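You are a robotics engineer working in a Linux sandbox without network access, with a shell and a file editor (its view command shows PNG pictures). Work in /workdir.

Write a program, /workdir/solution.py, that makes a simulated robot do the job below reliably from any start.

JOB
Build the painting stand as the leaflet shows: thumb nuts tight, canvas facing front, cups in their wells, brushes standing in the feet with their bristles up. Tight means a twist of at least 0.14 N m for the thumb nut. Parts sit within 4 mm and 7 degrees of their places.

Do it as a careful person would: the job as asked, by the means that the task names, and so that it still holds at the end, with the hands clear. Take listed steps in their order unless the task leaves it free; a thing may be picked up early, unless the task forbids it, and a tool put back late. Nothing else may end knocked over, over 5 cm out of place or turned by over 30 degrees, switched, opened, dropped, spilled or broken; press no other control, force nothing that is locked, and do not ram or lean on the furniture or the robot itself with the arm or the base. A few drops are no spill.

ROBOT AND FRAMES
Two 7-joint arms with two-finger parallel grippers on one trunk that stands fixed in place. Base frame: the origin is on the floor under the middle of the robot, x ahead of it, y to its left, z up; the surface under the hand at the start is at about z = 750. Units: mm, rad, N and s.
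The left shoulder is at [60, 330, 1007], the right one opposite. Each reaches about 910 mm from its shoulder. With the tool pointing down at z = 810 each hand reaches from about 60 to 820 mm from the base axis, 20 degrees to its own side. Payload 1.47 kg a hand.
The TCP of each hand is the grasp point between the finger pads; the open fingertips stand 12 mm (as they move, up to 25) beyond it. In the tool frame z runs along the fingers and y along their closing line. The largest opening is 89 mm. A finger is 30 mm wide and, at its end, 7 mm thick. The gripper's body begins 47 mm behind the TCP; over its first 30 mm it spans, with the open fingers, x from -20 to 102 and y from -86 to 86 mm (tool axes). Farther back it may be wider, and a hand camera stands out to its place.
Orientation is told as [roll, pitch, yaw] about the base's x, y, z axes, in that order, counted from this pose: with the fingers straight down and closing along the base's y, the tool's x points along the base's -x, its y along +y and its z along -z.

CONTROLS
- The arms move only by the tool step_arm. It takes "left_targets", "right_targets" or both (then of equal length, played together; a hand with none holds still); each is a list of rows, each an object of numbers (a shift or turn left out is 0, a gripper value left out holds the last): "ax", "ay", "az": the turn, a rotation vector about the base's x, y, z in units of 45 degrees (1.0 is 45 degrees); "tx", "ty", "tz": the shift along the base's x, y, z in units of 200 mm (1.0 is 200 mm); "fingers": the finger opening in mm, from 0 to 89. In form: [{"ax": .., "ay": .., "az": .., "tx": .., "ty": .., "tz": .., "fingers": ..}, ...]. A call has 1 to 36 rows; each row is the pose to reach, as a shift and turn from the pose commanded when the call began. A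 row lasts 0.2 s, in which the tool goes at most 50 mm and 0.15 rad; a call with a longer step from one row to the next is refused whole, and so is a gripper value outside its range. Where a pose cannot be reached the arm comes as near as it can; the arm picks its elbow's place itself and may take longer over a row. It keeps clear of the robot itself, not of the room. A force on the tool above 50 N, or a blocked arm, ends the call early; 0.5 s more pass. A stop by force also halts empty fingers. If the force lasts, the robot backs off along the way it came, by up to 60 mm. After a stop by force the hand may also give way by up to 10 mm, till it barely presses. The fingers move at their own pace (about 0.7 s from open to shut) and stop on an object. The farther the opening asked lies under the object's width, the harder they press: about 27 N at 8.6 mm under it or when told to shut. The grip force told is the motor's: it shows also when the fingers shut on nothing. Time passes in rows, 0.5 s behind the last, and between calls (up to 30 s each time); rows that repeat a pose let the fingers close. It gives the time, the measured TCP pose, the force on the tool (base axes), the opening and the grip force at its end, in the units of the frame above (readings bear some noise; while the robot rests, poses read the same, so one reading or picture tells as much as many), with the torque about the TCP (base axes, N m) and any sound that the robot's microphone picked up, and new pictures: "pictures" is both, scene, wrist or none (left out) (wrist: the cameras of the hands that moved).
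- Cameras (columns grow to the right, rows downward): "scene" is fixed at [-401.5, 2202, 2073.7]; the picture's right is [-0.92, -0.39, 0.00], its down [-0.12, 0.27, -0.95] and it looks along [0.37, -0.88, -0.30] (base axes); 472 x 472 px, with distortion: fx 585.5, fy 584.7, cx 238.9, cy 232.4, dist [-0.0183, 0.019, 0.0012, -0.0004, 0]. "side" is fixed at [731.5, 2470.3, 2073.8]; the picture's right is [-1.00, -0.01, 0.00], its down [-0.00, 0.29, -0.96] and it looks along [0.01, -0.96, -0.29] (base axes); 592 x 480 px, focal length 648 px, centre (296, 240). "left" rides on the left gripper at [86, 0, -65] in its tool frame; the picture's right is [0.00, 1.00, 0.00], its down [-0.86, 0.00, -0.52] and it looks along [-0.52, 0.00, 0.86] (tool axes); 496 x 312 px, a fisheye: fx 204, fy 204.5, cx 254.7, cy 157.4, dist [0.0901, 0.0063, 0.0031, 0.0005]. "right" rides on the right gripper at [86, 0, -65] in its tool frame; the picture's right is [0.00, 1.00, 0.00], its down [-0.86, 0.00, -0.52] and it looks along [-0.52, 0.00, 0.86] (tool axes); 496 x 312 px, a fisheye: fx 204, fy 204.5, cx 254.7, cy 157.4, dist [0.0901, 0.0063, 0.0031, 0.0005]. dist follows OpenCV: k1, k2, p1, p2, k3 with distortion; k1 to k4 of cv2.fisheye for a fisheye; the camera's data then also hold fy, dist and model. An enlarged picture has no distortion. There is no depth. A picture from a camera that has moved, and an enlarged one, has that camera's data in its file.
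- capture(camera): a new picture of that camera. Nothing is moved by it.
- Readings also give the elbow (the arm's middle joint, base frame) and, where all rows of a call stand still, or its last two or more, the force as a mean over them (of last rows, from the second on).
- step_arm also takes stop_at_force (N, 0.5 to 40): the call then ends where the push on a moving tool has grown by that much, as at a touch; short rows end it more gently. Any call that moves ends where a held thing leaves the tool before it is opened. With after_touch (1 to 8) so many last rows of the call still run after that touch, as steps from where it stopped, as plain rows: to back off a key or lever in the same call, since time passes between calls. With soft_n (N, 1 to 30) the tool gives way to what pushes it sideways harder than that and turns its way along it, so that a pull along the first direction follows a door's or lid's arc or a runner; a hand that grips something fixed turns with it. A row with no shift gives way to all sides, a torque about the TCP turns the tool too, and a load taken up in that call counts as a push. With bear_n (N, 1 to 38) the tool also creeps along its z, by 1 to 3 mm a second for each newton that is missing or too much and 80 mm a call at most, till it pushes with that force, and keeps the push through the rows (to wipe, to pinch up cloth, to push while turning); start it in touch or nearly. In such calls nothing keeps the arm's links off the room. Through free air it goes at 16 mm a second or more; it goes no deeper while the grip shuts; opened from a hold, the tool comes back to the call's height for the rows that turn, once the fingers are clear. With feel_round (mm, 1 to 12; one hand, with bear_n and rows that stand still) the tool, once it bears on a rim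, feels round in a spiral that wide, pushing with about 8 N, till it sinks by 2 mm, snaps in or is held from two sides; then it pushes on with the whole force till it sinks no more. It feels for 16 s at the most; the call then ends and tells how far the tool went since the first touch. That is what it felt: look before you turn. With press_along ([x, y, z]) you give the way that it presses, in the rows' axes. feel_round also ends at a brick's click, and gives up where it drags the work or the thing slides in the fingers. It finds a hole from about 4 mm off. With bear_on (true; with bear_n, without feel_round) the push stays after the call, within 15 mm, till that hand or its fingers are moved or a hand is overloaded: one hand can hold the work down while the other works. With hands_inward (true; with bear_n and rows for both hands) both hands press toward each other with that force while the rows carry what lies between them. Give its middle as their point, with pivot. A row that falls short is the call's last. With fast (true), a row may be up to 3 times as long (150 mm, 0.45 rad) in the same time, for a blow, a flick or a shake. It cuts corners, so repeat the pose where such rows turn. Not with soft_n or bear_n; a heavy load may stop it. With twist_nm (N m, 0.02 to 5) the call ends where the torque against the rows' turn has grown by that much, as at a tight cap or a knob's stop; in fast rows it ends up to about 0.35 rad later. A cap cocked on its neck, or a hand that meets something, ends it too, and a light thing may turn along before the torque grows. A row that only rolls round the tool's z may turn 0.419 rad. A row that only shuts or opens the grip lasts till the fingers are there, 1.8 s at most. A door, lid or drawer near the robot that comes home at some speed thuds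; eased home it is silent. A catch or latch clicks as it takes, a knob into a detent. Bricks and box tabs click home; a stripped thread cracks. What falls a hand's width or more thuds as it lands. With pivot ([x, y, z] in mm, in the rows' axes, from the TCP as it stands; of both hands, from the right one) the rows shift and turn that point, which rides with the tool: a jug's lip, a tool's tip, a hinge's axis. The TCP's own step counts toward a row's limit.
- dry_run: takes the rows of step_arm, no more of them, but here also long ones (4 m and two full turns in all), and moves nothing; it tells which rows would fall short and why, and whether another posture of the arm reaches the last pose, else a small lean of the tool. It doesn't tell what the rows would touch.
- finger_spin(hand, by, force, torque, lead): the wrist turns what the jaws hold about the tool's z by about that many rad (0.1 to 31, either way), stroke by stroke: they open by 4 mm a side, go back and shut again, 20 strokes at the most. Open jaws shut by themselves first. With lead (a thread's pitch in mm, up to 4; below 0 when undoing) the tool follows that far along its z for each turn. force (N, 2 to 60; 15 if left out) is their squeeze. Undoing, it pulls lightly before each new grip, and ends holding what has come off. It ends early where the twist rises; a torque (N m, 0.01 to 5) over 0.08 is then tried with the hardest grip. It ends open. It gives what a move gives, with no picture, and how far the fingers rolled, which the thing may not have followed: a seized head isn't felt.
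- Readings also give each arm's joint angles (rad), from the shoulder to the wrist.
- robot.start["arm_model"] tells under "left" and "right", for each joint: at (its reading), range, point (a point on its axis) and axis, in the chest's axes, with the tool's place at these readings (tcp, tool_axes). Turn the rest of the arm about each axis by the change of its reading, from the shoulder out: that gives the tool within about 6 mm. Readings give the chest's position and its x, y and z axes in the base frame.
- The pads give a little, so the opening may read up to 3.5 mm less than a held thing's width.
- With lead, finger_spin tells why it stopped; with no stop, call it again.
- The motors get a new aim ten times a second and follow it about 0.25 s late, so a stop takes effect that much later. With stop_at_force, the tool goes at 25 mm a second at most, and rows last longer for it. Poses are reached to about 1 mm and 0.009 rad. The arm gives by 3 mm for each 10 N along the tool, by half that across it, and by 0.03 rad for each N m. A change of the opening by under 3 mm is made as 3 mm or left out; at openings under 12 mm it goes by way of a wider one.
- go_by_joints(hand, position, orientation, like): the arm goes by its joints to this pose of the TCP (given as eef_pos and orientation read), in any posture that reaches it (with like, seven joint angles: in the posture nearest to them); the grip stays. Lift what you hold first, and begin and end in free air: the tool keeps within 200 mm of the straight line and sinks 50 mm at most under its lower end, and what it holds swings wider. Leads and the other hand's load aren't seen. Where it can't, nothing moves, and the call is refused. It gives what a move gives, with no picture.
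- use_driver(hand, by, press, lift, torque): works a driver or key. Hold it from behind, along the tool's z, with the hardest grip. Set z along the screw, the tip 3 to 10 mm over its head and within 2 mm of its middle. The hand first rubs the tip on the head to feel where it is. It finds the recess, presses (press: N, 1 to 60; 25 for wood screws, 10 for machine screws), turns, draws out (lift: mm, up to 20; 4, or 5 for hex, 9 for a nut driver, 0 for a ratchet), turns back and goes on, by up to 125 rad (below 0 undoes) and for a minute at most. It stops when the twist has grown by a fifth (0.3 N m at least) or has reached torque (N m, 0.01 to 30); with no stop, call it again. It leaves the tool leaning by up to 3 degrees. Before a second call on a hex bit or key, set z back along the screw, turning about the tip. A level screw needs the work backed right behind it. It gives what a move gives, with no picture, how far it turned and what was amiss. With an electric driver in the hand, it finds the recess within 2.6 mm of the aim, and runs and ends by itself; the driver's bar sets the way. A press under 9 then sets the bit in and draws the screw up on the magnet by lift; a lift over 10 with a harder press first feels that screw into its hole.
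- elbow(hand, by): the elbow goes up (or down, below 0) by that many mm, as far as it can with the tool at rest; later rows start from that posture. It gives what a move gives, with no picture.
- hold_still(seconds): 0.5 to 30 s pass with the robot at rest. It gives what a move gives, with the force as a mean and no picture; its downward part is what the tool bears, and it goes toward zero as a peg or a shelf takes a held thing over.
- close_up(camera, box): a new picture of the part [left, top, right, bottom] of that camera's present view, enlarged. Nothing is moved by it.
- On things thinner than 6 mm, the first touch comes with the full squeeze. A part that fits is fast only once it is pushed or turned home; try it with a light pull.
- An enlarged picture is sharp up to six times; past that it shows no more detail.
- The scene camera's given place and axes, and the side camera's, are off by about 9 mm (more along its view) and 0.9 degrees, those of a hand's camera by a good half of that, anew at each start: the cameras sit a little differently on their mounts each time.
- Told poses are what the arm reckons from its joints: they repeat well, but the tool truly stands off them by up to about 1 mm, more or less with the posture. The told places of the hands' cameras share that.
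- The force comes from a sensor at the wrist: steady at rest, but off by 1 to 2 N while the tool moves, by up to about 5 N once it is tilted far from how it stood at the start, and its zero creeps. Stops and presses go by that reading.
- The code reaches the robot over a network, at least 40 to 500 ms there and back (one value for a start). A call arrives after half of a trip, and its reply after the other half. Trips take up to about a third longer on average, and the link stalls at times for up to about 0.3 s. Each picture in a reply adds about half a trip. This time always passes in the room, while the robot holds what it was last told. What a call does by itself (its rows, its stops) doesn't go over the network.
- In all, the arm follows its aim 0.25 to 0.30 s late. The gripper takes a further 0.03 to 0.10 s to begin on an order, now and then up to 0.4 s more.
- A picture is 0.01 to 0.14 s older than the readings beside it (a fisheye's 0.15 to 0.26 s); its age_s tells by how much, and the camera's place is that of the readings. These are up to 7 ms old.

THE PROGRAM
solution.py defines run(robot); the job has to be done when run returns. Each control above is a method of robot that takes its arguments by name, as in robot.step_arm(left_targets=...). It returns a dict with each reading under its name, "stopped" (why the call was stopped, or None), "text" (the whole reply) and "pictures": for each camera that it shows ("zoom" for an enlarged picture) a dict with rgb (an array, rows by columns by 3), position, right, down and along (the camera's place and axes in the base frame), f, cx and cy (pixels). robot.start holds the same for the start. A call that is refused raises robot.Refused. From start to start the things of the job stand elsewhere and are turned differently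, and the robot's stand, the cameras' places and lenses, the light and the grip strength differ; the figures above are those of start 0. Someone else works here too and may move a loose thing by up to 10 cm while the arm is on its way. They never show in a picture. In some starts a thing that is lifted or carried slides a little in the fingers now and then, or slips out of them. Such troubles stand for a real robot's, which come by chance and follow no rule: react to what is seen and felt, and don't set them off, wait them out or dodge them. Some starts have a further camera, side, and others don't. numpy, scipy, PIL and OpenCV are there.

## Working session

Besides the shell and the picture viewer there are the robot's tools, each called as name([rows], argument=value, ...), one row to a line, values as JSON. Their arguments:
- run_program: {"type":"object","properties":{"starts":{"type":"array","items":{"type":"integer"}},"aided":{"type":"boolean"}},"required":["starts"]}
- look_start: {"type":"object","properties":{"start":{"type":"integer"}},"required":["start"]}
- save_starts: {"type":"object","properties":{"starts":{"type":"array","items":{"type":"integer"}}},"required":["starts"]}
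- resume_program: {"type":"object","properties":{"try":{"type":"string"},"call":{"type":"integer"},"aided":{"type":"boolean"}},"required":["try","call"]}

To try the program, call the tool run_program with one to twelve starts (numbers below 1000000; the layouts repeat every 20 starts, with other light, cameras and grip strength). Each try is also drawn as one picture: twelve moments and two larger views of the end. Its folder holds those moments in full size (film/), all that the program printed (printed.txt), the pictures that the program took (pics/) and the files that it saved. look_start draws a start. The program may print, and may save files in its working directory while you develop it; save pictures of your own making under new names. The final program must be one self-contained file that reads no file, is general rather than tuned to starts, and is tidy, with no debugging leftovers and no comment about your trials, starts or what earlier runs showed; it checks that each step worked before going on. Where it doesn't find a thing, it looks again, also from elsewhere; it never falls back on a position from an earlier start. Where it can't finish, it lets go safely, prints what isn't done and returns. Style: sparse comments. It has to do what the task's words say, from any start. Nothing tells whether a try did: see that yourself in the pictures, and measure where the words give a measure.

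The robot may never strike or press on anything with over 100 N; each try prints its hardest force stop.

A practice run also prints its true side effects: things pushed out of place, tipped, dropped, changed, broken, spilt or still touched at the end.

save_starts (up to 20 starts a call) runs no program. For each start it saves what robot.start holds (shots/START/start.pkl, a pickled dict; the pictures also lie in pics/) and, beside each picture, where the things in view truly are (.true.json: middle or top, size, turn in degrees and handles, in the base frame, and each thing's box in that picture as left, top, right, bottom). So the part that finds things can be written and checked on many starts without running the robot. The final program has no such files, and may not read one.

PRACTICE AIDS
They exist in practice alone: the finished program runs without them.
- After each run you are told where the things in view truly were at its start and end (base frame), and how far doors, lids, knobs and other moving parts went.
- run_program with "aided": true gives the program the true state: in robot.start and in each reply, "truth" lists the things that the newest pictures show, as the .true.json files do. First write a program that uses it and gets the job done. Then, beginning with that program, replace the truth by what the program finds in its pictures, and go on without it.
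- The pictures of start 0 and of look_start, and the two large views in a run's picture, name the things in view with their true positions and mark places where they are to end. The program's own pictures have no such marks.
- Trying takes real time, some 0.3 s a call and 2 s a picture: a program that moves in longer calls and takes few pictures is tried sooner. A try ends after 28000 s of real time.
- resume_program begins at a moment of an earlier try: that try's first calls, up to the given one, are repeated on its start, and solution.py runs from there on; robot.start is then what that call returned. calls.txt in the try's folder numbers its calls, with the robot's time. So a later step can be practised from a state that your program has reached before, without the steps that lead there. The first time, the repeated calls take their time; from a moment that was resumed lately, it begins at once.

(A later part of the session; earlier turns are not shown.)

run_program(starts=[5,8,10,12,14,15,17,19,1,2,13,18])

```text
start 5: the program ran to its end; ended at 2639 s after 1851 calls; force stops 0; side effects: none; picture: runs/025_start5/film.png
truly, at the start (base frame, mm): upright post middle [642.0, 209.0, 775.0], turned -107.0 degrees; canvas ledge middle [492.0, 215.0, 769.0], turned -90.0 degrees; canvas clamp middle [674.0, -530.0, 767.0], turned -15.0 degrees; head rail middle [357.0, 45.0, 756.0], turned -83.0 degrees; oil dipper cup middle [636.0, -452.0, 776.0], turned 88.0 degrees; middle mast middle [561.0, 210.0, 773.0], turned 0.0 degrees; cross foot middle [735.0, -371.0, 763.0], turned 119.0 degrees; height block middle [494.0, -505.0, 777.0], turned -149.0 degrees; short detail brush middle [638.0, -80.0, 772.0], turned 180.0 degrees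; thick washer middle [420.0, -255.0, 771.0], turned -90.0 degrees; cross foot middle [360.0, -193.0, 763.0], turned 9.0 degrees; upright post middle [602.0, 209.0, 775.0], turned -107.0 degrees; height block middle [590.0, -386.0, 777.0], turned 174.0 degrees; thick washer middle [420.0, -310.0, 771.0], turned -90.0 degrees; small landscape canvas middle [638.0, -330.0, 812.0], turned -90.0 degrees; oil dipper cup middle [550.0, -465.0, 776.0], turned -90.0 degrees
truly, at the end (base frame, mm): upright post middle [525.0, -146.0, 879.0], turned 88.0 degrees; canvas ledge middle [519.0, -80.0, 831.0], turned -89.0 degrees; canvas clamp middle [512.0, -80.0, 845.0], turned -89.0 degrees; head rail middle [525.0, -81.0, 974.0], turned 91.0 degrees; oil dipper cup middle [517.0, 22.0, 844.0], turned 120.0 degrees; middle mast middle [525.0, -80.0, 888.0], turned -89.0 degrees; cross foot middle [525.0, -180.0, 775.0], turned -90.0 degrees; height block middle [524.0, -14.0, 809.0], turned 90.0 degrees; short detail brush middle [462.0, -181.0, 832.0], turned 61.0 degrees; thick washer middle [524.0, -14.0, 982.0], turned -65.0 degrees; cross foot middle [523.0, 20.0, 775.0], turned -90.0 degrees; upright post middle [524.0, -14.0, 879.0], turned -91.0 degrees; height block middle [525.0, -146.0, 809.0], turned -90.0 degrees; thick washer middle [525.0, -147.0, 982.0], turned 25.0 degrees; small landscape canvas middle [708.0, -270.0, 784.0], turned -87.0 degrees; oil dipper cup middle [520.0, -182.0, 844.0], turned -94.0 degrees
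right post: dropped on purpose
canvas: dropped on purpose
canvas: step_arm was refused: row 1 steps farther than a row can; nothing moved
canvas: step_arm was refused: row 1 steps farther than a row can; nothing moved
canvas: the canvas is not where it was
clamp: the clamp does not sit in its place
clamp: no loose clamp is to be found
clamp: no loose clamp is to be found
mast: dropped on purpose
left cup: dropped on purpose
right cup: dropped on purpose
Not done: canvas, clamp.

start 8: the program ran to its end; ended at 3959 s after 2452 calls; force stops 0; side effects: none; picture: runs/025_start8/film.png
truly, at the start (base frame, mm): upright post middle [642.0, 209.0, 775.0], turned -86.0 degrees; canvas ledge middle [492.0, 215.0, 769.0], turned -90.0 degrees; canvas clamp middle [574.0, -330.0, 769.0], turned -90.0 degrees; head rail middle [374.0, 190.0, 766.0], turned 129.0 degrees; oil dipper cup middle [605.0, -450.0, 776.0], turned -179.0 degrees; middle mast middle [561.0, 210.0, 773.0], turned 0.0 degrees; cross foot middle [572.0, -563.0, 763.0], turned -99.0 degrees; height block middle [485.0, -470.0, 777.0], turned -90.0 degrees; short detail brush middle [638.0, -80.0, 772.0], turned 180.0 degrees; thick washer middle [420.0, -255.0, 771.0], turned -90.0 degrees; cross foot middle [469.0, -330.0, 775.0], turned 0.0 degrees; upright post middle [602.0, 209.0, 775.0], turned -86.0 degrees; height block middle [369.0, -482.0, 765.0], turned 80.0 degrees; thick washer middle [420.0, -310.0, 771.0], turned -90.0 degrees; small landscape canvas middle [638.0, -330.0, 812.0], turned -90.0 degrees; oil dipper cup middle [550.0, -465.0, 776.0], turned -90.0 degrees
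truly, at the end (base frame, mm): upright post middle [525.0, -14.0, 879.0], turned -92.0 degrees; canvas ledge middle [519.0, -80.0, 831.0], turned -90.0 degrees; canvas clamp middle [574.0, -330.0, 769.0], turned -90.0 degrees; head rail middle [525.0, -80.0, 974.0], turned 90.0 degrees; oil dipper cup middle [518.0, -182.0, 844.0], turned 38.0 degrees; middle mast middle [525.0, -80.0, 888.0], turned -90.0 degrees; cross foot middle [525.0, 20.0, 775.0], turned -90.0 degrees; height block middle [525.0, -14.0, 809.0], turned 180.0 degrees; short detail brush middle [460.0, -180.0, 832.0], turned 1.0 degrees; thick washer middle [524.0, -15.0, 982.0], turned -23.0 degrees; cross foot middle [524.0, -180.0, 775.0], turned -90.0 degrees; upright post middle [524.0, -146.0, 879.0], turned -90.0 degrees; height block middle [524.0, -146.0, 809.0], turned 0.0 degrees; thick washer middle [400.0, -276.0, 764.0], turned 149.0 degrees; small landscape canvas middle [522.0, -334.0, 779.0], turned -90.0 degrees; oil dipper cup middle [519.0, 22.0, 844.0], turned -20.0 degrees
right foot: dropped on purpose
left post: dropped on purpose
left block: dropped on purpose
right block: dropped on purpose
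canvas: dropped on purpose
clamp: the fingers met something on their way to the clamp
clamp: no loose clamp is to be found
clamp: no loose clamp is to be found
rail: dropped on purpose
left washer: there is no room to grip the washer there
right washer: the washer can not be gripped where it lies
right washer: the washer can not be gripped where it lies
left nut: dropped on purpose
right nut: no loose nut is to be found
right nut: no loose nut is to be found
right cup: dropped on purpose
right brush: dropped on purpose
Not done: canvas, clamp, right washer, right nut.

start 10: the program ran to its end; ended at 2157 s after 1389 calls; force stops 0; side effects: none; picture: runs/025_start10/film.png
truly, at the start (base frame, mm): upright post middle [642.0, 209.0, 775.0], turned -95.0 degrees; canvas ledge middle [492.0, 215.0, 769.0], turned -90.0 degrees; canvas clamp middle [574.0, -330.0, 769.0], turned -90.0 degrees; head rail middle [351.0, 203.0, 756.0], turned -75.0 degrees; oil dipper cup middle [620.0, -465.0, 776.0], turned -90.0 degrees; middle mast middle [561.0, 210.0, 773.0], turned 0.0 degrees; cross foot middle [517.0, -330.0, 775.0], turned 0.0 degrees; height block middle [474.0, -462.0, 777.0], turned -17.0 degrees; short detail brush middle [638.0, -80.0, 772.0], turned 180.0 degrees; thick washer middle [420.0, -255.0, 771.0], turned -90.0 degrees; cross foot middle [469.0, -330.0, 775.0], turned 0.0 degrees; upright post middle [602.0, 209.0, 775.0], turned -95.0 degrees; height block middle [361.0, -420.0, 765.0], turned 75.0 degrees; thick washer middle [420.0, -310.0, 771.0], turned -90.0 degrees; small landscape canvas middle [638.0, -330.0, 812.0], turned -90.0 degrees; oil dipper cup middle [550.0, -465.0, 776.0], turned -90.0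 degrees
truly, at the end (base frame, mm): upright post middle [525.0, -146.0, 879.0], turned -2.0 degrees; canvas ledge middle [519.0, -80.0, 831.0], turned -90.0 degrees; canvas clamp middle [512.0, -80.0, 932.0], turned -90.0 degrees; head rail middle [525.0, -81.0, 974.0], turned -90.0 degrees; oil dipper cup middle [518.0, -182.0, 844.0], turned -89.0 degrees; middle mast middle [525.0, -80.0, 888.0], turned -90.0 degrees; cross foot middle [525.0, -180.0, 775.0], turned -90.0 degrees; height block middle [524.0, -14.0, 809.0], turned 90.0 degrees; short detail brush middle [461.0, -180.0, 832.0], turned 60.0 degrees; thick washer middle [524.0, -15.0, 982.0], turned -88.0 degrees; cross foot middle [524.0, 19.0, 775.0], turned -90.0 degrees; upright post middle [524.0, -15.0, 879.0], turned -91.0 degrees; height block middle [525.0, -146.0, 809.0], turned 1.0 degrees; thick washer middle [525.0, -146.0, 982.0], turned 138.0 degrees; small landscape canvas middle [507.0, -80.0, 880.0], turned -90.0 degrees; oil dipper cup middle [518.0, 22.0, 844.0], turned -51.0 degrees
left foot: dropped on purpose
canvas: dropped on purpose
right washer: dropped on purpose
left nut: dropped on purpose
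solution.py:2999: UserWarning: Gimbal lock detected. Setting third angle to zero since it is not possible to uniquely determine all angles.
  if not(plan and arm.load): return _travel(arm,goal)
right cup: dropped on purpose
The stand is built.

start 12: the program ran to its end; ended at 2115 s after 1479 calls; force stops 0; side effects: none; picture: runs/025_start12/film.png
truly, at the start (base frame, mm): upright post middle [642.0, 259.0, 775.0], turned -88.0 degrees; canvas ledge middle [492.0, 265.0, 769.0], turned -90.0 degrees; canvas clamp middle [574.0, -280.0, 769.0], turned -90.0 degrees; head rail middle [376.0, 202.0, 766.0], turned 55.0 degrees; oil dipper cup middle [620.0, -415.0, 776.0], turned -90.0 degrees; middle mast middle [561.0, 260.0, 773.0], turned 0.0 degrees; cross foot middle [517.0, -280.0, 775.0], turned 0.0 degrees; height block middle [684.0, -331.0, 765.0], turned 105.0 degrees; short detail brush middle [638.0, -30.0, 772.0], turned 180.0 degrees; thick washer middle [420.0, -205.0, 771.0], turned -90.0 degrees; cross foot middle [469.0, -280.0, 775.0], turned 0.0 degrees; upright post middle [602.0, 259.0, 775.0], turned -88.0 degrees; height block middle [352.0, -402.0, 766.0], turned 68.0 degrees; thick washer middle [420.0, -260.0, 771.0], turned -90.0 degrees; small landscape canvas middle [638.0, -280.0, 812.0], turned -90.0 degrees; oil dipper cup middle [550.0, -415.0, 776.0], turned -90.0 degrees
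truly, at the end (base frame, mm): upright post middle [525.0, 36.0, 879.0], turned -91.0 degrees; canvas ledge middle [519.0, -30.0, 831.0], turned -90.0 degrees; canvas clamp middle [512.0, -30.0, 932.0], turned -90.0 degrees; head rail middle [525.0, -30.0, 974.0], turned -89.0 degrees; oil dipper cup middle [519.0, -132.0, 844.0], turned 128.0 degrees; middle mast middle [525.0, -30.0, 888.0], turned 91.0 degrees; cross foot middle [525.0, 70.0, 775.0], turned -90.0 degrees; height block middle [525.0, -96.0, 809.0], turned 90.0 degrees; short detail brush middle [461.0, -130.0, 832.0], turned 60.0 degrees; thick washer middle [524.0, 36.0, 982.0], turned -60.0 degrees; cross foot middle [525.0, -130.0, 775.0], turned -90.0 degrees; upright post middle [525.0, -96.0, 879.0], turned -2.0 degrees; height block middle [524.0, 36.0, 809.0], turned 90.0 degrees; thick washer middle [526.0, -96.0, 982.0], turned 64.0 degrees; small landscape canvas middle [508.0, -30.0, 880.0], turned -90.0 degrees; oil dipper cup middle [518.0, 72.0, 844.0], turned -40.0 degrees
left foot: dropped on purpose
left foot: the left foot does not sit in its place
right foot: dropped on purpose
left post: the post is not between the fingers
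ledge: the ledge is not where it was
canvas: dropped on purpose
mast: dropped on purpose
mast: the mast lies askew
right washer: dropped on purpose
right washer: the washer is not where it was
right nut: dropped on purpose
left cup: dropped on purpose
right cup: the left arm finds no free way
The stand is built.

start 14: the program ran to its end; ended at 2170 s after 1245 calls; force stops 0; side effects: none; picture: runs/025_start14/film.png
truly, at the start (base frame, mm): upright post middle [642.0, 259.0, 775.0], turned -93.0 degrees; canvas ledge middle [492.0, 265.0, 769.0], turned -90.0 degrees; canvas clamp middle [574.0, -280.0, 769.0], turned -90.0 degrees; head rail middle [420.0, 235.0, 768.0], turned -90.0 degrees; oil dipper cup middle [620.0, -415.0, 776.0], turned -90.0 degrees; middle mast middle [561.0, 260.0, 773.0], turned 0.0 degrees; cross foot middle [517.0, -280.0, 775.0], turned 0.0 degrees; height block middle [356.0, -349.0, 765.0], turned -85.0 degrees; short detail brush middle [638.0, -30.0, 772.0], turned 180.0 degrees; thick washer middle [420.0, -205.0, 771.0], turned -90.0 degrees; cross foot middle [336.0, -214.0, 759.0], turned 148.0 degrees; upright post middle [602.0, 259.0, 775.0], turned -93.0 degrees; height block middle [363.0, -457.0, 765.0], turned -122.0 degrees; thick washer middle [420.0, -260.0, 771.0], turned -90.0 degrees; small landscape canvas middle [638.0, -280.0, 812.0], turned -90.0 degrees; oil dipper cup middle [550.0, -415.0, 776.0], turned -90.0 degrees
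truly, at the end (base frame, mm): upright post middle [673.0, 32.0, 756.0], turned 3.0 degrees; canvas ledge middle [492.0, 265.0, 769.0], turned -90.0 degrees; canvas clamp middle [574.0, -280.0, 769.0], turned -90.0 degrees; head rail middle [420.0, 235.0, 768.0], turned -90.0 degrees; oil dipper cup middle [620.0, -415.0, 776.0], turned -90.0 degrees; middle mast middle [561.0, 260.0, 773.0], turned 0.0 degrees; cross foot middle [526.0, 70.0, 775.0], turned -90.0 degrees; height block middle [525.0, 36.0, 809.0], turned 178.0 degrees; short detail brush middle [460.0, -130.0, 832.0], turned 90.0 degrees; thick washer middle [432.0, -191.0, 764.0], turned -90.0 degrees; cross foot middle [524.0, -130.0, 775.0], turned -90.0 degrees; upright post middle [526.0, 36.0, 879.0], turned -92.0 degrees; height block middle [363.0, -457.0, 765.0], turned -122.0 degrees; thick washer middle [526.0, 36.0, 970.0], turned 154.0 degrees; small landscape canvas middle [638.0, -280.0, 812.0], turned -90.0 degrees; oil dipper cup middle [550.0, -415.0, 776.0], turned -90.0 degrees
right foot: dropped on purpose
right post: dropped on purpose
right post: the post can not be gripped where it lies
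right post: the post can not be gripped where it lies
right post: the post can not be gripped where it lies
left washer: dropped on purpose
left washer: the left washer does not go in
left washer: the left washer does not sit in its place
left nut: dropped on purpose
Trouble: the left washer has left its place.
left nut: the nut is not where it was
Trouble: the left washer has left its place.
Not done: right post, right block, ledge, canvas, clamp, rail, mast, right washer, right nut, left cup, right cup.

start 15: the program ran to its end; ended at 2649 s after 1737 calls; force stops 0; side effects: none; picture: runs/025_start15/film.png
truly, at the start (base frame, mm): upright post middle [642.0, 359.0, 775.0], turned -85.0 degrees; canvas ledge middle [492.0, 365.0, 769.0], turned -90.0 degrees; canvas clamp middle [574.0, -180.0, 769.0], turned -90.0 degrees; head rail middle [382.0, 249.0, 766.0], turned -117.0 degrees; oil dipper cup middle [620.0, -315.0, 776.0], turned -90.0 degrees; middle mast middle [561.0, 360.0, 773.0], turned 0.0 degrees; cross foot middle [517.0, -180.0, 775.0], turned 0.0 degrees; height block middle [485.0, -310.0, 777.0], turned -157.0 degrees; short detail brush middle [638.0, 70.0, 772.0], turned 180.0 degrees; thick washer middle [420.0, -105.0, 771.0], turned -90.0 degrees; cross foot middle [469.0, -180.0, 775.0], turned 0.0 degrees; upright post middle [602.0, 359.0, 775.0], turned -85.0 degrees; height block middle [379.0, -355.0, 773.0], turned -54.0 degrees; thick washer middle [420.0, -160.0, 771.0], turned -90.0 degrees; small landscape canvas middle [638.0, -180.0, 812.0], turned -90.0 degrees; oil dipper cup middle [550.0, -315.0, 776.0], turned -90.0 degrees
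truly, at the end (base frame, mm): upright post middle [524.0, 4.0, 879.0], turned 88.0 degrees; canvas ledge middle [519.0, 70.0, 831.0], turned -90.0 degrees; canvas clamp middle [558.0, -185.0, 769.0], turned -90.0 degrees; head rail middle [525.0, 69.0, 974.0], turned -90.0 degrees; oil dipper cup middle [518.0, -32.0, 844.0], turned -58.0 degrees; middle mast middle [525.0, 70.0, 888.0], turned 90.0 degrees; cross foot middle [525.0, -30.0, 775.0], turned -90.0 degrees; height block middle [525.0, 136.0, 809.0], turned 180.0 degrees; short detail brush middle [461.0, -30.0, 832.0], turned 60.0 degrees; thick washer middle [525.0, 4.0, 982.0], turned -49.0 degrees; cross foot middle [525.0, 170.0, 775.0], turned -90.0 degrees; upright post middle [525.0, 136.0, 879.0], turned -92.0 degrees; height block middle [524.0, 4.0, 809.0], turned 90.0 degrees; thick washer middle [525.0, 135.0, 982.0], turned -69.0 degrees; small landscape canvas middle [697.0, -92.0, 789.0], turned -82.0 degrees; oil dipper cup middle [519.0, 172.0, 844.0], turned -120.0 degrees
right foot: dropped on purpose
right post: dropped on purpose
right block: dropped on purpose
right block: the block is not where it was
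ledge: dropped on purpose
canvas: dropped on purpose
clamp: the clamp can not be gripped where it lies
clamp: no loose clamp is to be found
clamp: no loose clamp is to be found
mast: dropped on purpose
mast: the mast lies askew
mast: the mast is not where it was
left washer: dropped on purpose
right washer: the left arm was stopped on its way
right washer: there is no room to grip the washer there
right cup: dropped on purpose
Not done: canvas, clamp.

start 17: the program ran to its end; ended at 2730 s after 1635 calls; force stops 0; side effects: none; picture: runs/025_start17/film.png
truly, at the start (base frame, mm): upright post middle [642.0, 209.0, 775.0], turned -90.0 degrees; canvas ledge middle [492.0, 215.0, 769.0], turned -90.0 degrees; canvas clamp middle [623.0, -546.0, 764.0], turned 14.0 degrees; head rail middle [420.0, 185.0, 768.0], turned -90.0 degrees; oil dipper cup middle [637.0, -447.0, 776.0], turned 138.0 degrees; middle mast middle [561.0, 210.0, 773.0], turned 0.0 degrees; cross foot middle [517.0, -330.0, 775.0], turned 0.0 degrees; height block middle [453.0, -486.0, 777.0], turned 30.0 degrees; short detail brush middle [638.0, -80.0, 772.0], turned 180.0 degrees; thick washer middle [420.0, -255.0, 771.0], turned -90.0 degrees; cross foot middle [469.0, -330.0, 775.0], turned 0.0 degrees; upright post middle [602.0, 209.0, 775.0], turned -90.0 degrees; height block middle [364.0, -456.0, 765.0], turned 127.0 degrees; thick washer middle [420.0, -310.0, 771.0], turned -90.0 degrees; small landscape canvas middle [638.0, -330.0, 812.0], turned -90.0 degrees; oil dipper cup middle [550.0, -465.0, 776.0], turned -90.0 degrees
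truly, at the end (base frame, mm): upright post middle [525.0, -146.0, 879.0], turned -2.0 degrees; canvas ledge middle [519.0, -80.0, 831.0], turned -90.0 degrees; canvas clamp middle [512.0, -80.0, 932.0], turned -90.0 degrees; head rail middle [525.0, -80.0, 974.0], turned -89.0 degrees; oil dipper cup middle [518.0, 22.0, 844.0], turned 143.0 degrees; middle mast middle [525.0, -80.0, 888.0], turned 91.0 degrees; cross foot middle [524.0, 20.0, 775.0], turned -90.0 degrees; height block middle [525.0, -146.0, 809.0], turned -90.0 degrees; short detail brush middle [462.0, -178.0, 832.0], turned 60.0 degrees; thick washer middle [525.0, -14.0, 982.0], turned -51.0 degrees; cross foot middle [525.0, -180.0, 775.0], turned -90.0 degrees; upright post middle [524.0, -14.0, 879.0], turned -91.0 degrees; height block middle [524.0, -14.0, 809.0], turned 90.0 degrees; thick washer middle [526.0, -146.0, 982.0], turned 37.0 degrees; small landscape canvas middle [508.0, -81.0, 880.0], turned -90.0 degrees; oil dipper cup middle [712.0, -349.0, 765.0], turned -68.0 degrees
right post: dropped on purpose
canvas: dropped on purpose
mast: dropped on purpose
mast: the mast is not where it was
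right nut: dropped on purpose
right nut: the right arm was stopped on its way
left cup: dropped on purpose
right cup: no loose cup is to be found
right cup: no loose cup is to be found
Not done: right cup.

start 19: the program ran to its end; ended at 2730 s after 1791 calls; force stops 0; side effects: none; picture: runs/025_start19/film.png
truly, at the start (base frame, mm): upright post middle [592.0, 209.0, 775.0], turned -106.0 degrees; canvas ledge middle [442.0, 215.0, 769.0], turned -90.0 degrees; canvas clamp middle [524.0, -330.0, 769.0], turned -90.0 degrees; head rail middle [312.0, 199.0, 756.0], turned -90.0 degrees; oil dipper cup middle [570.0, -465.0, 776.0], turned -90.0 degrees; middle mast middle [511.0, 210.0, 773.0], turned 0.0 degrees; cross foot middle [467.0, -330.0, 775.0], turned 0.0 degrees; height block middle [625.0, -440.0, 772.0], turned 123.0 degrees; short detail brush middle [588.0, -80.0, 772.0], turned 180.0 degrees; thick washer middle [370.0, -255.0, 771.0], turned -90.0 degrees; cross foot middle [419.0, -330.0, 775.0], turned 0.0 degrees; upright post middle [552.0, 209.0, 775.0], turned -106.0 degrees; height block middle [316.0, -359.0, 770.0], turned -17.0 degrees; thick washer middle [370.0, -310.0, 771.0], turned -90.0 degrees; small landscape canvas middle [588.0, -330.0, 812.0], turned -90.0 degrees; oil dipper cup middle [500.0, -465.0, 776.0], turned -90.0 degrees
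truly, at the end (base frame, mm): upright post middle [474.0, -146.0, 879.0], turned -1.0 degrees; canvas ledge middle [469.0, -80.0, 831.0], turned -90.0 degrees; canvas clamp middle [462.0, -80.0, 932.0], turned -90.0 degrees; head rail middle [475.0, -80.0, 974.0], turned -90.0 degrees; oil dipper cup middle [470.0, 22.0, 844.0], turned -53.0 degrees; middle mast middle [475.0, -80.0, 888.0], turned 90.0 degrees; cross foot middle [475.0, 20.0, 775.0], turned -90.0 degrees; height block middle [474.0, -146.0, 809.0], turned 179.0 degrees; short detail brush middle [615.0, -283.0, 754.0], turned -179.0 degrees; thick washer middle [476.0, -14.0, 982.0], turned -72.0 degrees; cross foot middle [474.0, -180.0, 775.0], turned -90.0 degrees; upright post middle [475.0, -15.0, 879.0], turned -92.0 degrees; height block middle [475.0, -14.0, 809.0], turned 178.0 degrees; thick washer middle [474.0, -146.0, 982.0], turned -57.0 degrees; small landscape canvas middle [458.0, -81.0, 880.0], turned -90.0 degrees; oil dipper cup middle [637.0, -184.0, 765.0], turned -180.0 degrees
right post: dropped on purpose
canvas: dropped on purpose
mast: dropped on purpose
right nut: dropped on purpose
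left cup: dropped on purpose
right cup: dropped on purpose
right cup: no loose cup is to be found
right cup: no loose cup is to be found
right brush: dropped on purpose
Not done: right cup, right brush.

start 1: the program ran to its end; ended at 3166 s after 2145 calls; force stops 0; side effects: none; picture: runs/025_start1/film.png
truly, at the start (base frame, mm): upright post middle [642.0, 259.0, 775.0], turned -86.0 degrees; canvas ledge middle [492.0, 265.0, 769.0], turned -90.0 degrees; canvas clamp middle [574.0, -280.0, 769.0], turned -90.0 degrees; head rail middle [396.0, 232.0, 768.0], turned -81.0 degrees; oil dipper cup middle [605.0, -404.0, 776.0], turned 49.0 degrees; middle mast middle [561.0, 260.0, 773.0], turned 0.0 degrees; cross foot middle [726.0, -385.0, 763.0], turned -162.0 degrees; height block middle [367.0, -392.0, 770.0], turned 22.0 degrees; short detail brush middle [638.0, -30.0, 772.0], turned 180.0 degrees; thick washer middle [420.0, -205.0, 771.0], turned -90.0 degrees; cross foot middle [460.0, -289.0, 775.0], turned 0.0 degrees; upright post middle [602.0, 259.0, 775.0], turned -86.0 degrees; height block middle [488.0, -402.0, 777.0], turned 21.0 degrees; thick washer middle [420.0, -260.0, 771.0], turned -90.0 degrees; small landscape canvas middle [638.0, -280.0, 812.0], turned -90.0 degrees; oil dipper cup middle [550.0, -399.0, 776.0], turned 130.0 degrees
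truly, at the end (base frame, mm): upright post middle [525.0, 36.0, 879.0], turned -91.0 degrees; canvas ledge middle [519.0, -30.0, 831.0], turned -90.0 degrees; canvas clamp middle [513.0, -30.0, 932.0], turned -90.0 degrees; head rail middle [525.0, -31.0, 974.0], turned -90.0 degrees; oil dipper cup middle [694.0, -273.0, 765.0], turned 68.0 degrees; middle mast middle [525.0, -30.0, 888.0], turned -90.0 degrees; cross foot middle [525.0, -130.0, 775.0], turned -90.0 degrees; height block middle [525.0, -96.0, 809.0], turned -91.0 degrees; short detail brush middle [461.0, -130.0, 832.0], turned -14.0 degrees; thick washer middle [525.0, -96.0, 982.0], turned -106.0 degrees; cross foot middle [525.0, 70.0, 775.0], turned -90.0 degrees; upright post middle [525.0, -96.0, 879.0], turned -2.0 degrees; height block middle [525.0, 36.0, 809.0], turned -1.0 degrees; thick washer middle [525.0, 36.0, 982.0], turned 111.0 degrees; small landscape canvas middle [508.0, -30.0, 880.0], turned -90.0 degrees; oil dipper cup middle [520.0, 72.0, 844.0], turned 136.0 degrees
left foot: dropped on purpose
left post: dropped on purpose
right post: dropped on purpose
left block: dropped on purpose
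left block: the block is not where it was
right block: dropped on purpose
ledge: dropped on purpose
canvas: dropped on purpose
rail: dropped on purpose
right washer: the washer can not be gripped where it lies
left nut: dropped on purpose
left cup: dropped on purpose
right cup: no loose cup is to be found
right cup: no loose cup is to be found
left brush: dropped on purpose
right brush: dropped on purpose
Not done: right cup.

start 2: the program crashed; ended at 242 s after 191 calls; force stops 0; side effects: none; picture: runs/025_start2/film.png
truly, at the start (base frame, mm): upright post middle [692.0, 309.0, 775.0], turned -90.0 degrees; canvas ledge middle [542.0, 315.0, 769.0], turned -90.0 degrees; canvas clamp middle [624.0, -230.0, 769.0], turned -90.0 degrees; head rail middle [431.0, 222.0, 765.0], turned 78.0 degrees; oil dipper cup middle [670.0, -365.0, 776.0], turned -90.0 degrees; middle mast middle [611.0, 310.0, 773.0], turned 0.0 degrees; cross foot middle [763.0, -362.0, 763.0], turned 26.0 degrees; height block middle [414.0, -324.0, 765.0], turned 52.0 degrees; short detail brush middle [688.0, 20.0, 772.0], turned 180.0 degrees; thick washer middle [470.0, -155.0, 771.0], turned -90.0 degrees; cross foot middle [519.0, -230.0, 775.0], turned 0.0 degrees; upright post middle [652.0, 309.0, 775.0], turned -90.0 degrees; height block middle [531.0, -383.0, 777.0], turned -75.0 degrees; thick washer middle [470.0, -210.0, 771.0], turned -90.0 degrees; small landscape canvas middle [688.0, -230.0, 812.0], turned -90.0 degrees; oil dipper cup middle [613.0, -345.0, 776.0], turned 79.0 degrees
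truly, at the end (base frame, mm): upright post middle [692.0, 309.0, 775.0], turned -94.0 degrees; canvas ledge middle [542.0, 315.0, 769.0], turned -90.0 degrees; canvas clamp middle [624.0, -230.0, 769.0], turned -90.0 degrees; head rail middle [431.0, 222.0, 765.0], turned 78.0 degrees; oil dipper cup middle [670.0, -365.0, 776.0], turned -90.0 degrees; middle mast middle [611.0, 310.0, 773.0], turned 0.0 degrees; cross foot middle [749.0, -300.0, 759.0], turned 178.0 degrees; height block middle [414.0, -324.0, 765.0], turned 52.0 degrees; short detail brush middle [688.0, 20.0, 772.0], turned 180.0 degrees; thick washer middle [470.0, -155.0, 771.0], turned -90.0 degrees; cross foot middle [575.0, 120.0, 775.0], turned -90.0 degrees; upright post middle [652.0, 309.0, 775.0], turned -94.0 degrees; height block middle [531.0, -383.0, 777.0], turned -75.0 degrees; thick washer middle [470.0, -210.0, 771.0], turned -90.0 degrees; small landscape canvas middle [688.0, -230.0, 812.0], turned -90.0 degrees; oil dipper cup middle [613.0, -345.0, 776.0], turned 79.0 degrees
left foot: the foot is not between the fingers
right foot: dropped on purpose
Traceback (most recent call last):
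  File "solution.py", line 2817, in attempt
    build_in(plan, seat)
    ~~~~~~~~^^^^^^^^^^^^
  File "solution.py", line 2995, in build_in
    try: return _build_in(plan,seat)
                ~~~~~~~~~^^^^^^^^^^^
  File "solution.py", line 2735, in build_in
    watched = bring_over(plan, seat)
  File "solution.py", line 2660, in bring_over
    travel(arm, plan.put)
    ~~~~~~^^^^^^^^^^^^^^^
  File "solution.py", line 3016, in travel
    raise Trouble('dropped on purpose')
<run_path>.Trouble: dropped on purpose

During handling of the above exception, another exception occurred:

Traceback (most recent call last):
  File "solution.py", line 2898, in run
    build(seats)
    ~~~~~^^^^^^^
  File "solution.py", line 2976, in build
    try: return _build(seats)
                ~~~~~~^^^^^^^
  File "solution.py", line 2879, in build
    if not attempt(seat):
           ~~~~~~~^^^^^^
  File "solution.py", line 2826, in attempt
    recover(seat, plan, trouble)
    ~~~~~~~^^^^^^^^^^^^^^^^^^^^^
  File "solution.py", line 2860, in recover
    find_again(seat, plan.part)
    ~~~~~~~~~~^^^^^^^^^^^^^^^^^
  File "solution.py", line 2760, in find_again
    search(rig, [part.kind], [[near + 110 * Y, near - 110 * Y], *whole_table(rig)])
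    ~~~~~~^^^^^^^^^^^^^^^^^^^^^^^^^^^^^^^^^^^^^^^^^^^^^^^^^^^^^^^^^^^^^^^^^^^^^^^^^
  File "solution.py", line 1947, in search
    for body in recognise(kinds, sights, rig):
                ~~~~~~~~~^^^^^^^^^^^^^^^^^^^^
  File "solution.py", line 941, in recognise
    poses = hunt(kind, charts, rig.hiding + rig.props + others, rig.middle)
  File "solution.py", line 1069, in hunt
    poses = np.concatenate([strewn(clue, known, 12000, random) for clue in clues])
ValueError: need at least one array to concatenate

start 13: the program ran to its end; ended at 5827 s after 2922 calls; force stops 0; side effects: none; picture: runs/025_start13/film.png
truly, at the start (base frame, mm): upright post middle [642.0, 309.0, 775.0], turned -88.0 degrees; canvas ledge middle [492.0, 315.0, 769.0], turned -90.0 degrees; canvas clamp middle [574.0, -230.0, 769.0], turned -90.0 degrees; head rail middle [399.0, 312.0, 768.0], turned -104.0 degrees; oil dipper cup middle [620.0, -365.0, 776.0], turned -90.0 degrees; middle mast middle [561.0, 310.0, 773.0], turned 0.0 degrees; cross foot middle [614.0, -472.0, 759.0], turned 84.0 degrees; height block middle [370.0, -289.0, 765.0], turned 14.0 degrees; short detail brush middle [638.0, 20.0, 772.0], turned 180.0 degrees; thick washer middle [420.0, -155.0, 771.0], turned -90.0 degrees; cross foot middle [469.0, -230.0, 775.0], turned 0.0 degrees; upright post middle [602.0, 309.0, 775.0], turned -88.0 degrees; height block middle [453.0, -377.0, 777.0], turned -38.0 degrees; thick washer middle [420.0, -210.0, 771.0], turned -90.0 degrees; small landscape canvas middle [638.0, -230.0, 812.0], turned -90.0 degrees; oil dipper cup middle [550.0, -365.0, 776.0], turned -90.0 degrees
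truly, at the end (base frame, mm): upright post middle [526.0, -46.0, 879.0], turned 0.0 degrees; canvas ledge middle [521.0, 19.0, 828.0], turned -90.0 degrees; canvas clamp middle [514.0, 19.0, 842.0], turned -90.0 degrees; head rail middle [527.0, 19.0, 974.0], turned -90.0 degrees; oil dipper cup middle [521.0, 120.0, 848.0], turned -103.0 degrees; middle mast middle [526.0, 19.0, 888.0], turned 90.0 degrees; cross foot middle [525.0, -81.0, 775.0], turned -90.0 degrees; height block middle [420.0, -223.0, 781.0], turned -2.0 degrees; short detail brush middle [459.0, -104.0, 765.0], turned -109.0 degrees; thick washer middle [527.0, 84.0, 982.0], turned -83.0 degrees; cross foot middle [525.0, 119.0, 775.0], turned -90.0 degrees; upright post middle [526.0, 85.0, 879.0], turned -90.0 degrees; height block middle [526.0, 85.0, 809.0], turned 180.0 degrees; thick washer middle [527.0, -47.0, 982.0], turned -92.0 degrees; small landscape canvas middle [680.0, -110.0, 780.0], turned -63.0 degrees; oil dipper cup middle [536.0, -98.0, 841.0], turned -129.0 degrees
left block: dropped on purpose
right block: dropped on purpose
right block: the block can not be gripped where it lies
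right block: the block can not be gripped where it lies
right block: the block can not be gripped where it lies
right block: no loose block is to be found
right block: no loose block is to be found
ledge: dropped on purpose
canvas: dropped on purpose
canvas: no loose canvas is to be found
canvas: no loose canvas is to be found
clamp: dropped on purpose
clamp: the clamp does not sit in its place
clamp: no loose clamp is to be found
clamp: no loose clamp is to be found
mast: dropped on purpose
right washer: the washer is not where it was
right nut: dropped on purpose
left cup: dropped on purpose
left cup: the left cup does not go in
right cup: dropped on purpose
right cup: no loose cup is to be found
right cup: no loose cup is to be found
right brush: the right arm was stopped on its way
Not done: right block, canvas, clamp, right cup, right brush.

start 18: the program ran to its end; ended at 2710 s after 1478 calls; force stops 0; side effects: none; picture: runs/025_start18/film.png
truly, at the start (base frame, mm): upright post middle [542.0, 309.0, 775.0], turned -92.0 degrees; canvas ledge middle [392.0, 315.0, 769.0], turned -90.0 degrees; canvas clamp middle [442.0, -444.0, 765.0], turned -169.0 degrees; head rail middle [282.0, 223.0, 763.0], turned -90.0 degrees; oil dipper cup middle [520.0, -365.0, 776.0], turned -90.0 degrees; middle mast middle [461.0, 310.0, 773.0], turned 0.0 degrees; cross foot middle [417.0, -230.0, 775.0], turned 0.0 degrees; height block middle [368.0, -351.0, 777.0], turned 99.0 degrees; short detail brush middle [538.0, 20.0, 772.0], turned 180.0 degrees; thick washer middle [320.0, -155.0, 771.0], turned -90.0 degrees; cross foot middle [251.0, -209.0, 763.0], turned -2.0 degrees; upright post middle [502.0, 309.0, 775.0], turned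 -92.0 degrees; height block middle [295.0, -390.0, 777.0], turned -141.0 degrees; thick washer middle [320.0, -210.0, 771.0], turned -90.0 degrees; small landscape canvas middle [538.0, -230.0, 812.0], turned -90.0 degrees; oil dipper cup middle [450.0, -365.0, 776.0], turned -90.0 degrees
truly, at the end (base frame, mm): upright post middle [425.0, -46.0, 879.0], turned 88.0 degrees; canvas ledge middle [419.0, 20.0, 831.0], turned -90.0 degrees; canvas clamp middle [412.0, 20.0, 932.0], turned -90.0 degrees; head rail middle [426.0, 21.0, 974.0], turned -90.0 degrees; oil dipper cup middle [419.0, 122.0, 844.0], turned -140.0 degrees; middle mast middle [425.0, 20.0, 888.0], turned -90.0 degrees; cross foot middle [425.0, 120.0, 775.0], turned -90.0 degrees; height block middle [425.0, 86.0, 809.0], turned 89.0 degrees; short detail brush middle [360.0, -80.0, 832.0], turned -119.0 degrees; thick washer middle [425.0, 86.0, 982.0], turned -64.0 degrees; cross foot middle [425.0, -80.0, 775.0], turned -90.0 degrees; upright post middle [425.0, 86.0, 879.0], turned -91.0 degrees; height block middle [425.0, -46.0, 809.0], turned -180.0 degrees; thick washer middle [425.0, -46.0, 982.0], turned 7.0 degrees; small landscape canvas middle [408.0, 20.0, 880.0], turned -90.0 degrees; oil dipper cup middle [411.0, -156.0, 777.0], turned -79.0 degrees
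left post: dropped on purpose
ledge: dropped on purpose
canvas: dropped on purpose
mast: the mast is not where it was
right nut: dropped on purpose
left cup: dropped on purpose
right cup: there is no room to grip the cup there
right cup: dropped on purpose
right cup: there is no room to grip the cup there
right cup: the cup is not between the fingers
right brush: dropped on purpose
Not done: right cup.
```

```bash
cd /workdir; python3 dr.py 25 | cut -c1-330
```

```text
025_start1
 #113 left foot L317 [528 20 839]: F( [534 -11 798] up[-0.3 0.1 0.9] 0.91) R
 #234 left post L209 [528 122 935]: F( [548 123 788] up[1.0 0.0 0.1] 0.85) i.82 L
 #308 right post L60 [548 126 853]: F( [548 124 789] up[0.0 -1.0 0.1] 0.83) i.88 i.85 R
 #410 left block L0 [490 -403 816]: F( [487 -403 776] up[-0.0 -0.0 1.0] 0.92) L <not where it was> F( [477 -329 776] up[0.0 0.0 1.0] 0.93) L
 #527 right block L94 [404 -372 860]: F( [339 -348 765] up[-0.0 1.0 0.0] 0.90) R
 #602 ledge L0 [493 265 810]: F( [482 264 768] up[-0.0 0.0 1.0] 0.99) L
 #685 canvas L194 [469 -285 895]: F( [502 -295 811] up[0.0 0.0 1.0] 0.72) i.63 i.75 R
 #830 rail L0 [396 231 807]: F( [394 231 767] up[0.0 -0.0 1.0] 0.98) R
 #1311 left nut L244 [485 204 945]: F( [477 239 774] up[1.0 -0.0 -0.0] 0.80) R
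 #1480 left cup L233 [658 -211 943]: F( [709 -199 772] up[0.2 -0.7 -0.7] 0.45) i.09 F( [709 -171 771] up[0.1 -0.6 -0.8] 0.42) i.10 F( [379 391 762] up[0.2 -0.9 -0.3] 0.44) i.00 R
 #1888 left brush L70 [398 -41 840]: F( [413 -31 772] up[1.0 0.0 0.0] 0.99) L
 #1970 right brush L321 [542 -193 1024]: F( [534 -175 764] up[1.0 0.0 -0.0] 0.95) drag i1.06 F( [536 -180 764] up[1.0 -0.0 0.0] 0.99) drag i1.06 F( [539 -190 764] up[1.0 0.0 0.0] 0.99) R-DET R
025_start2
 #188 right foot L121 [757 -288 868]:
025_start5
 #246 right post L79 [654 146 869]: F( [699 192 756] up[1.0 -0.0 -0.0] 0.89) i.83 L
 #505 canvas L168 [649 -240 969]: F( [701 -264 797] up[-0.7 0.1 0.8] 0.77) i.90 drag <row can; nothing moved> drag <row can; nothing moved> drag i.01 F( [705 -264 787] up[-0.7 -0.0 0.7] 0.85) drag i.17 F( [701 -271 799] up[-0.8 -0.2 0.6] 0.83) R-DET <not where it was> F( [710 -269 782] up[-0.8 -0.0 0.6] 0.85) STOP
 #1041 mast L220 [485 194 932]: F( [537 253 773] up[1.0 0.0 -0.0] 0.98) L
 #1600 left cup L243 [608 -277 960]: F( [537 -323 777] up[-1.0 0.0 -0.0] 0.87) R
 #1696 right cup L0 [538 -324 816]: F( [523 -334 776] up[-0.0 0.0 1.0] 1.02) R
025_start8
 #154 right foot L0 [470 -329 815]: F( [470 -327 775] up[-0.0 -0.0 1.0] 0.99) R
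 #241 left post L183 [515 85 899]: F( [545 101 784] up[0.1 -1.0 0.1] 0.90) L
 #367 left block L0 [486 -469 816]: F( [486 -470 777] up[0.0 -0.0 1.0] 0.99) R
 #445 right block L0 [371 -481 803]: F( [368 -483 765] up[0.0 0.0 1.0] 0.95) R
 #566 canvas L96 [648 -288 907]: F( [591 -313 785] up[1.0 -0.0 0.0] 0.77) i.72 i.61 drag i.27 F( [533 -329 779] up[1.0 -0.0 0.2] 0.82) drag i.20 F( [528 -331 778] up[1.0 -0.0 0.2] 0.82) drag i.24 F( [526 -332 778] up[1.0 -0.0 0.2] 0.81) drag i.21 F( [526 -332 778] up[1.0 -0.0 0.2] 0.82) drag STOP
 #1178 rail L215 [435 142 1004]: F( [428 162 768] up[0.0 0.0 1.0] 0.89) R
 #1841 left nut L236 [507 -279 950]: F( [729 -107 763] up[-0.0 -1.0 0.0] 0.59) i0.91 L
 #2227 right cup L0 [606 -448 815]: F( [605 -450 776] up[0.0 0.0 1.0] 0.91) R
 #2365 right brush L305 [547 -197 1062]: F( [661 -71 767] up[1.0 0.0 -0.2] 0.94) L
025_start10
 #127 left foot L329 [563 -48 837]: F( [602 -119 783] up[0.1 -0.1 1.0] 0.95) R
 #541 canvas L0 [638 -330 851]: F( [637 -329 811] up[0.0 0.0 1.0] 0.79) i.64 i.76 R
 #889 right washer L132 [478 -309 933]: F( [454 -315 764] up[0.0 -0.0 1.0] 0.81) R
 #968 left nut L275 [527 -274 1045]: F( [580 -378 769] up[0.0 -0.0 -1.0] 0.79) i.78 i.72 L
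 #1208 right cup L0 [620 -466 815]: F( [620 -466 775] up[0.1 -0.1 1.0] 0.87) R
025_start12
 #114 left foot L222 [581 -87 852]: F( [578 -145 774] up[-0.0 -0.0 1.0] 0.93) R <sit in its place> i.88 L
 #304 right foot L77 [481 -255 839]: F( [483 -254 774] up[0.0 0.0 1.0] 0.95) R
 #678 canvas L87 [579 -275 870]: F( [609 -276 811] up[0.0 0.0 1.0] 1.00) R
 #876 mast L251 [525 242 956]: F( [551 317 772] up[1.0 0.0 -0.0] 0.95) L <the mast lies askew> i.93 L
 #1022 right washer L145 [474 -252 918]: F( [465 -253 770] up[0.0 -0.0 1.0] 0.80) R <not where it was> F( [465 -253 763] up[0.0 -0.0 1.0] 0.84) R
 #1185 right nut L61 [439 351 836]: F( [407 369 769] up[-0.0 -0.0 1.0] 0.87) L
 #1263 left cup L0 [550 -416 816]: F( [550 -415 775] up[-0.0 -0.0 1.0] 0.88) R
025_start13
 #366 left block L0 [453 -377 816]: F( [452 -376 777] up[-0.0 0.0 1.0] 0.97) R
 #436 right block L120 [440 -209 875]: F( [732 84 769] up[-1.0 0.1 -0.0] 0.43) i.62 i.56 <gripped where it lies> i.41 i.43 F( [731 84 779] up[0.3 -0.9 -0.1] 0.51) i.57 i.67 <gripped where it lies> i.45 i.46 F( [734 84 773] up[0.1 0.9 0.3] 0.59) i.68 i.58 <gripped where it lies> i.54 i0.98 <is to be found> STOP
 #984 ledge L0 [491 316 809]: F( [485 315 769] up[0.0 0.0 1.0] 1.00) L
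 #1066 canvas L295 [635 -71 1069]: F( [690 143 810] up[0.4 0.1 0.9] 0.43) i.20 F( [690 132 809] up[-0.4 -0.2 0.9] 0.46) i.25 <is to be found> STOP
 #1338 clamp L0 [575 -231 809]: F( [575 -230 769] up[0.0 0.0 1.0] 1.00) R <sit in its place> i.46 i.41 i.38 i.46 <is to be found> STOP
 #1734 mast L295 [506 284 970]: F( [568 398 766] up[1.0 -0.0 0.0] 0.94) L
 #1998 right nut L257 [511 -181 1002]: F( [498 -256 769] up[0.0 0.0 1.0] 0.95) R
 #2076 left cup L172 [636 -232 881]: F( [586 -282 777] up[0.0 -1.0 -0.0] 0.83) R <does not go in> i.76 i.79 L
 #2361 right cup L241 [518 -83 872]: i0.60 F( [383 44 768] up[0.1 0.3 -1.0] 0.48) i.07 F( [711 -32 772] up[0.2 -0.6 -0.8] 0.43) i.21 F( [383 64 768] up[0.2 0.2 -0.9] 0.48) i.19 F( [710 -2 773] up[0.8 0.4 -0.4] 0.45) i.35 i.38 F( [383 287 769] up[0.1 0.3 -1.0] 0.56) i.05 F( [382 439 766] up[0.1 0.3 -0.9] 0.45) i.08 F( [383 54 770
025_start14
 #205 right foot L242 [505 -100 840]: F( [487 -84 799] up[0.3 0.0 0.9] 0.95) R
 #325 right post L279 [636 58 1030]: F( [683 89 770] up[-0.5 -0.8 -0.1] 0.76) i.56 i.43 F( [678 86 783] up[-0.8 0.5 -0.3] 0.69) i.14 F( [689 89 758] up[-0.8 0.6 -0.0] 0.81) drag i0.71 F( [685 103 756] up[1.0 0.0 0.0] 0.86) i.95 drag i.78 i.84 <gripped where it lies> i.85 i.84 <gripped where it lies> i.79 i.85 <gripped where it l
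 #571 left washer L77 [454 -163 876]: F( [432 -191 764] up[0.0 -0.0 1.0] 0.82) L <does not go in> L <sit in its place> i.76 i.66 L
 #887 left nut L85 [455 380 846]: F( [409 382 775] up[-0.0 -1.0 -0.0] 0.77) i.71 i.73 <has left its place>
025_start15
 #172 right foot L142 [516 -77 847]: F( [518 -99 775] up[0.0 -0.0 1.0] 0.98) L
 #311 right post L279 [643 171 1006]: F( [646 185 768] up[1.0 -0.0 -0.0] 0.90) L
 #428 right block L77 [422 -292 853]: F( [425 -315 777] up[0.0 -0.0 1.0] 0.98) R <not where it was> F( [489 -243 777] up[0.0 0.0 1.0] 0.98) R
 #527 ledge L85 [512 374 893]: F( [492 365 769] up[-0.0 0.0 1.0] 1.00) L
 #617 canvas L196 [646 -73 990]: F( [692 -92 795] up[-0.9 -0.0 0.5] 0.96) drag i.01 F( [693 -91 793] up[-0.9 -0.0 0.5] 0.95) drag i.05 F( [693 -91 792] up[-0.9 -0.0 0.5] 0.96) drag i.04 F( [695 -92 789] up[-0.9 -0.0 0.5] 0.95) drag i.02 F( [695 -92 788] up[-0.9 -0.0 0.5] 0.97) drag STOP
 #1112 mast L217 [510 356 954]: F( [554 411 773] up[1.0 0.0 -0.0] 0.97) L <the mast lies askew> i.94 L <not where it was> F( [554 411 766] up[1.0 -0.0 -0.0] 0.97) L
 #1224 left washer L130 [443 -66 908]: F( [429 -90 764] up[0.0 -0.0 1.0] 0.87) L
 #1560 right cup L61 [620 -296 844]: F( [619 -315 776] up[0.0 0.0 1.0] 0.94) R
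025_start17
 #295 right post L0 [642 210 815]: F( [641 211 775] up[1.0 -0.0 0.0] 0.89) L
 #495 canvas L327 [482 -260 1044]: F( [486 -310 811] up[0.1 0.0 1.0] 0.78) i.00 R
 #677 mast L324 [479 140 980]: F( [527 245 766] up[1.0 0.0 -0.0] 0.91) L <not where it was> F( [529 245 773] up[1.0 0.0 -0.0] 0.97) L
 #997 right nut L245 [492 27 1030]: F( [484 59 769] up[0.0 -0.0 1.0] 0.87) R-DET <stopped on its way> F( [457 92 769] up[0.0 0.0 1.0] 0.92) R
 #1125 left cup L323 [665 -192 957]: F( [712 -349 765] up[0.0 1.0 0.0] 0.55) i.40 i.41 F( [383 196 771] up[-0.0 0.3 -1.0] 0.45) i.18 R
025_start18
 #210 left post L212 [450 180 940]: F( [507 171 775] up[0.1 -1.0 -0.1] 0.90) i.88 i.88 L
 #453 ledge L149 [438 299 918]: F( [410 305 769] up[-0.0 -0.0 1.0] 1.00) L
 #534 canvas L0 [539 -231 852]: F( [540 -230 811] up[0.0 0.0 1.0] 0.76) i.87 R
 #981 right nut L83 [406 403 810]: F( [358 420 769] up[-0.0 0.0 1.0] 0.86) L
 #1063 left cup L318 [555 -86 888]: F( [594 -97 767] up[-0.0 0.5 0.8] 0.96) L
 #1186 right cup L183 [419 -84 871]: i0.45 F( [409 -146 776] up[0.0 0.0 -1.0] 0.65) i.76 i.72 R-DET <grip the cup there> drag i0.18 F( [408 -159 774] up[-0.9 0.4 0.0] 0.95) i.65 i.67 R-DET <not between the fingers> F( [412 -158 777] up[1.0 -0.0 0.0] 0.79) i.69 i.73 STOP
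 #1403 right brush L213 [423 -137 914]: F( [502 -131 765] up[1.0 0.0 0.0] 0.97) R
025_start19
 #342 right post L0 [594 210 815]: F( [593 210 775] up[1.0 0.0 -0.0] 0.87) L
 #573 canvas L327 [416 -191 930]: F( [404 -239 833] up[-0.0 0.3 0.9] 0.81) i.89 L
 #785 mast L324 [424 278 1034]: F( [492 376 762] up[1.0 -0.1 0.1] 0.97) R
 #1004 right nut L245 [498 208 931]: F( [470 208 767] up[0.0 0.0 -1.0] 0.90) i.80 R-HAN
 #1110 left cup L323 [620 -188 948]: F( [627 -333 761] up[0.0 0.1 1.0] 0.83) R
 #1195 right cup L134 [564 -236 863]: F( [638 -182 765] up[-0.0 1.0 -0.0] 0.73) i.41 i.39 F( [638 -184 765] up[0.9 0.5 -0.1] 0.72) i.38 i.38 F( [668 -248 772] up[0.2 -0.7 -0.7] 0.45) i.20 <is to be found> F( [638 -184 765] up[-0.0 1.0 -0.1] 0.74) i.37 i.37 F( [671 -254 769] up[-0.3 -0.4 -0.8] 0.46) i.19 F( [333 338 770] up[0.2 0
 #1614 right brush L299 [623 -189 1063]: F( [617 -278 753] up[1.0 -0.0 0.0] 0.81) drag i1.06 F( [617 -279 753] up[1.0 -0.0 -0.0] 0.82) drag i1.06 F( [617 -279 753] up[1.0 -0.0 -0.0] 0.83) drag i1.06 F( [616 -279 753] up[1.0 -0.0 -0.0] 0.81) drag i1.06 F( [619 -279 753] up[1.0 -0.0 -0.0] 0.88) drag STOP
```

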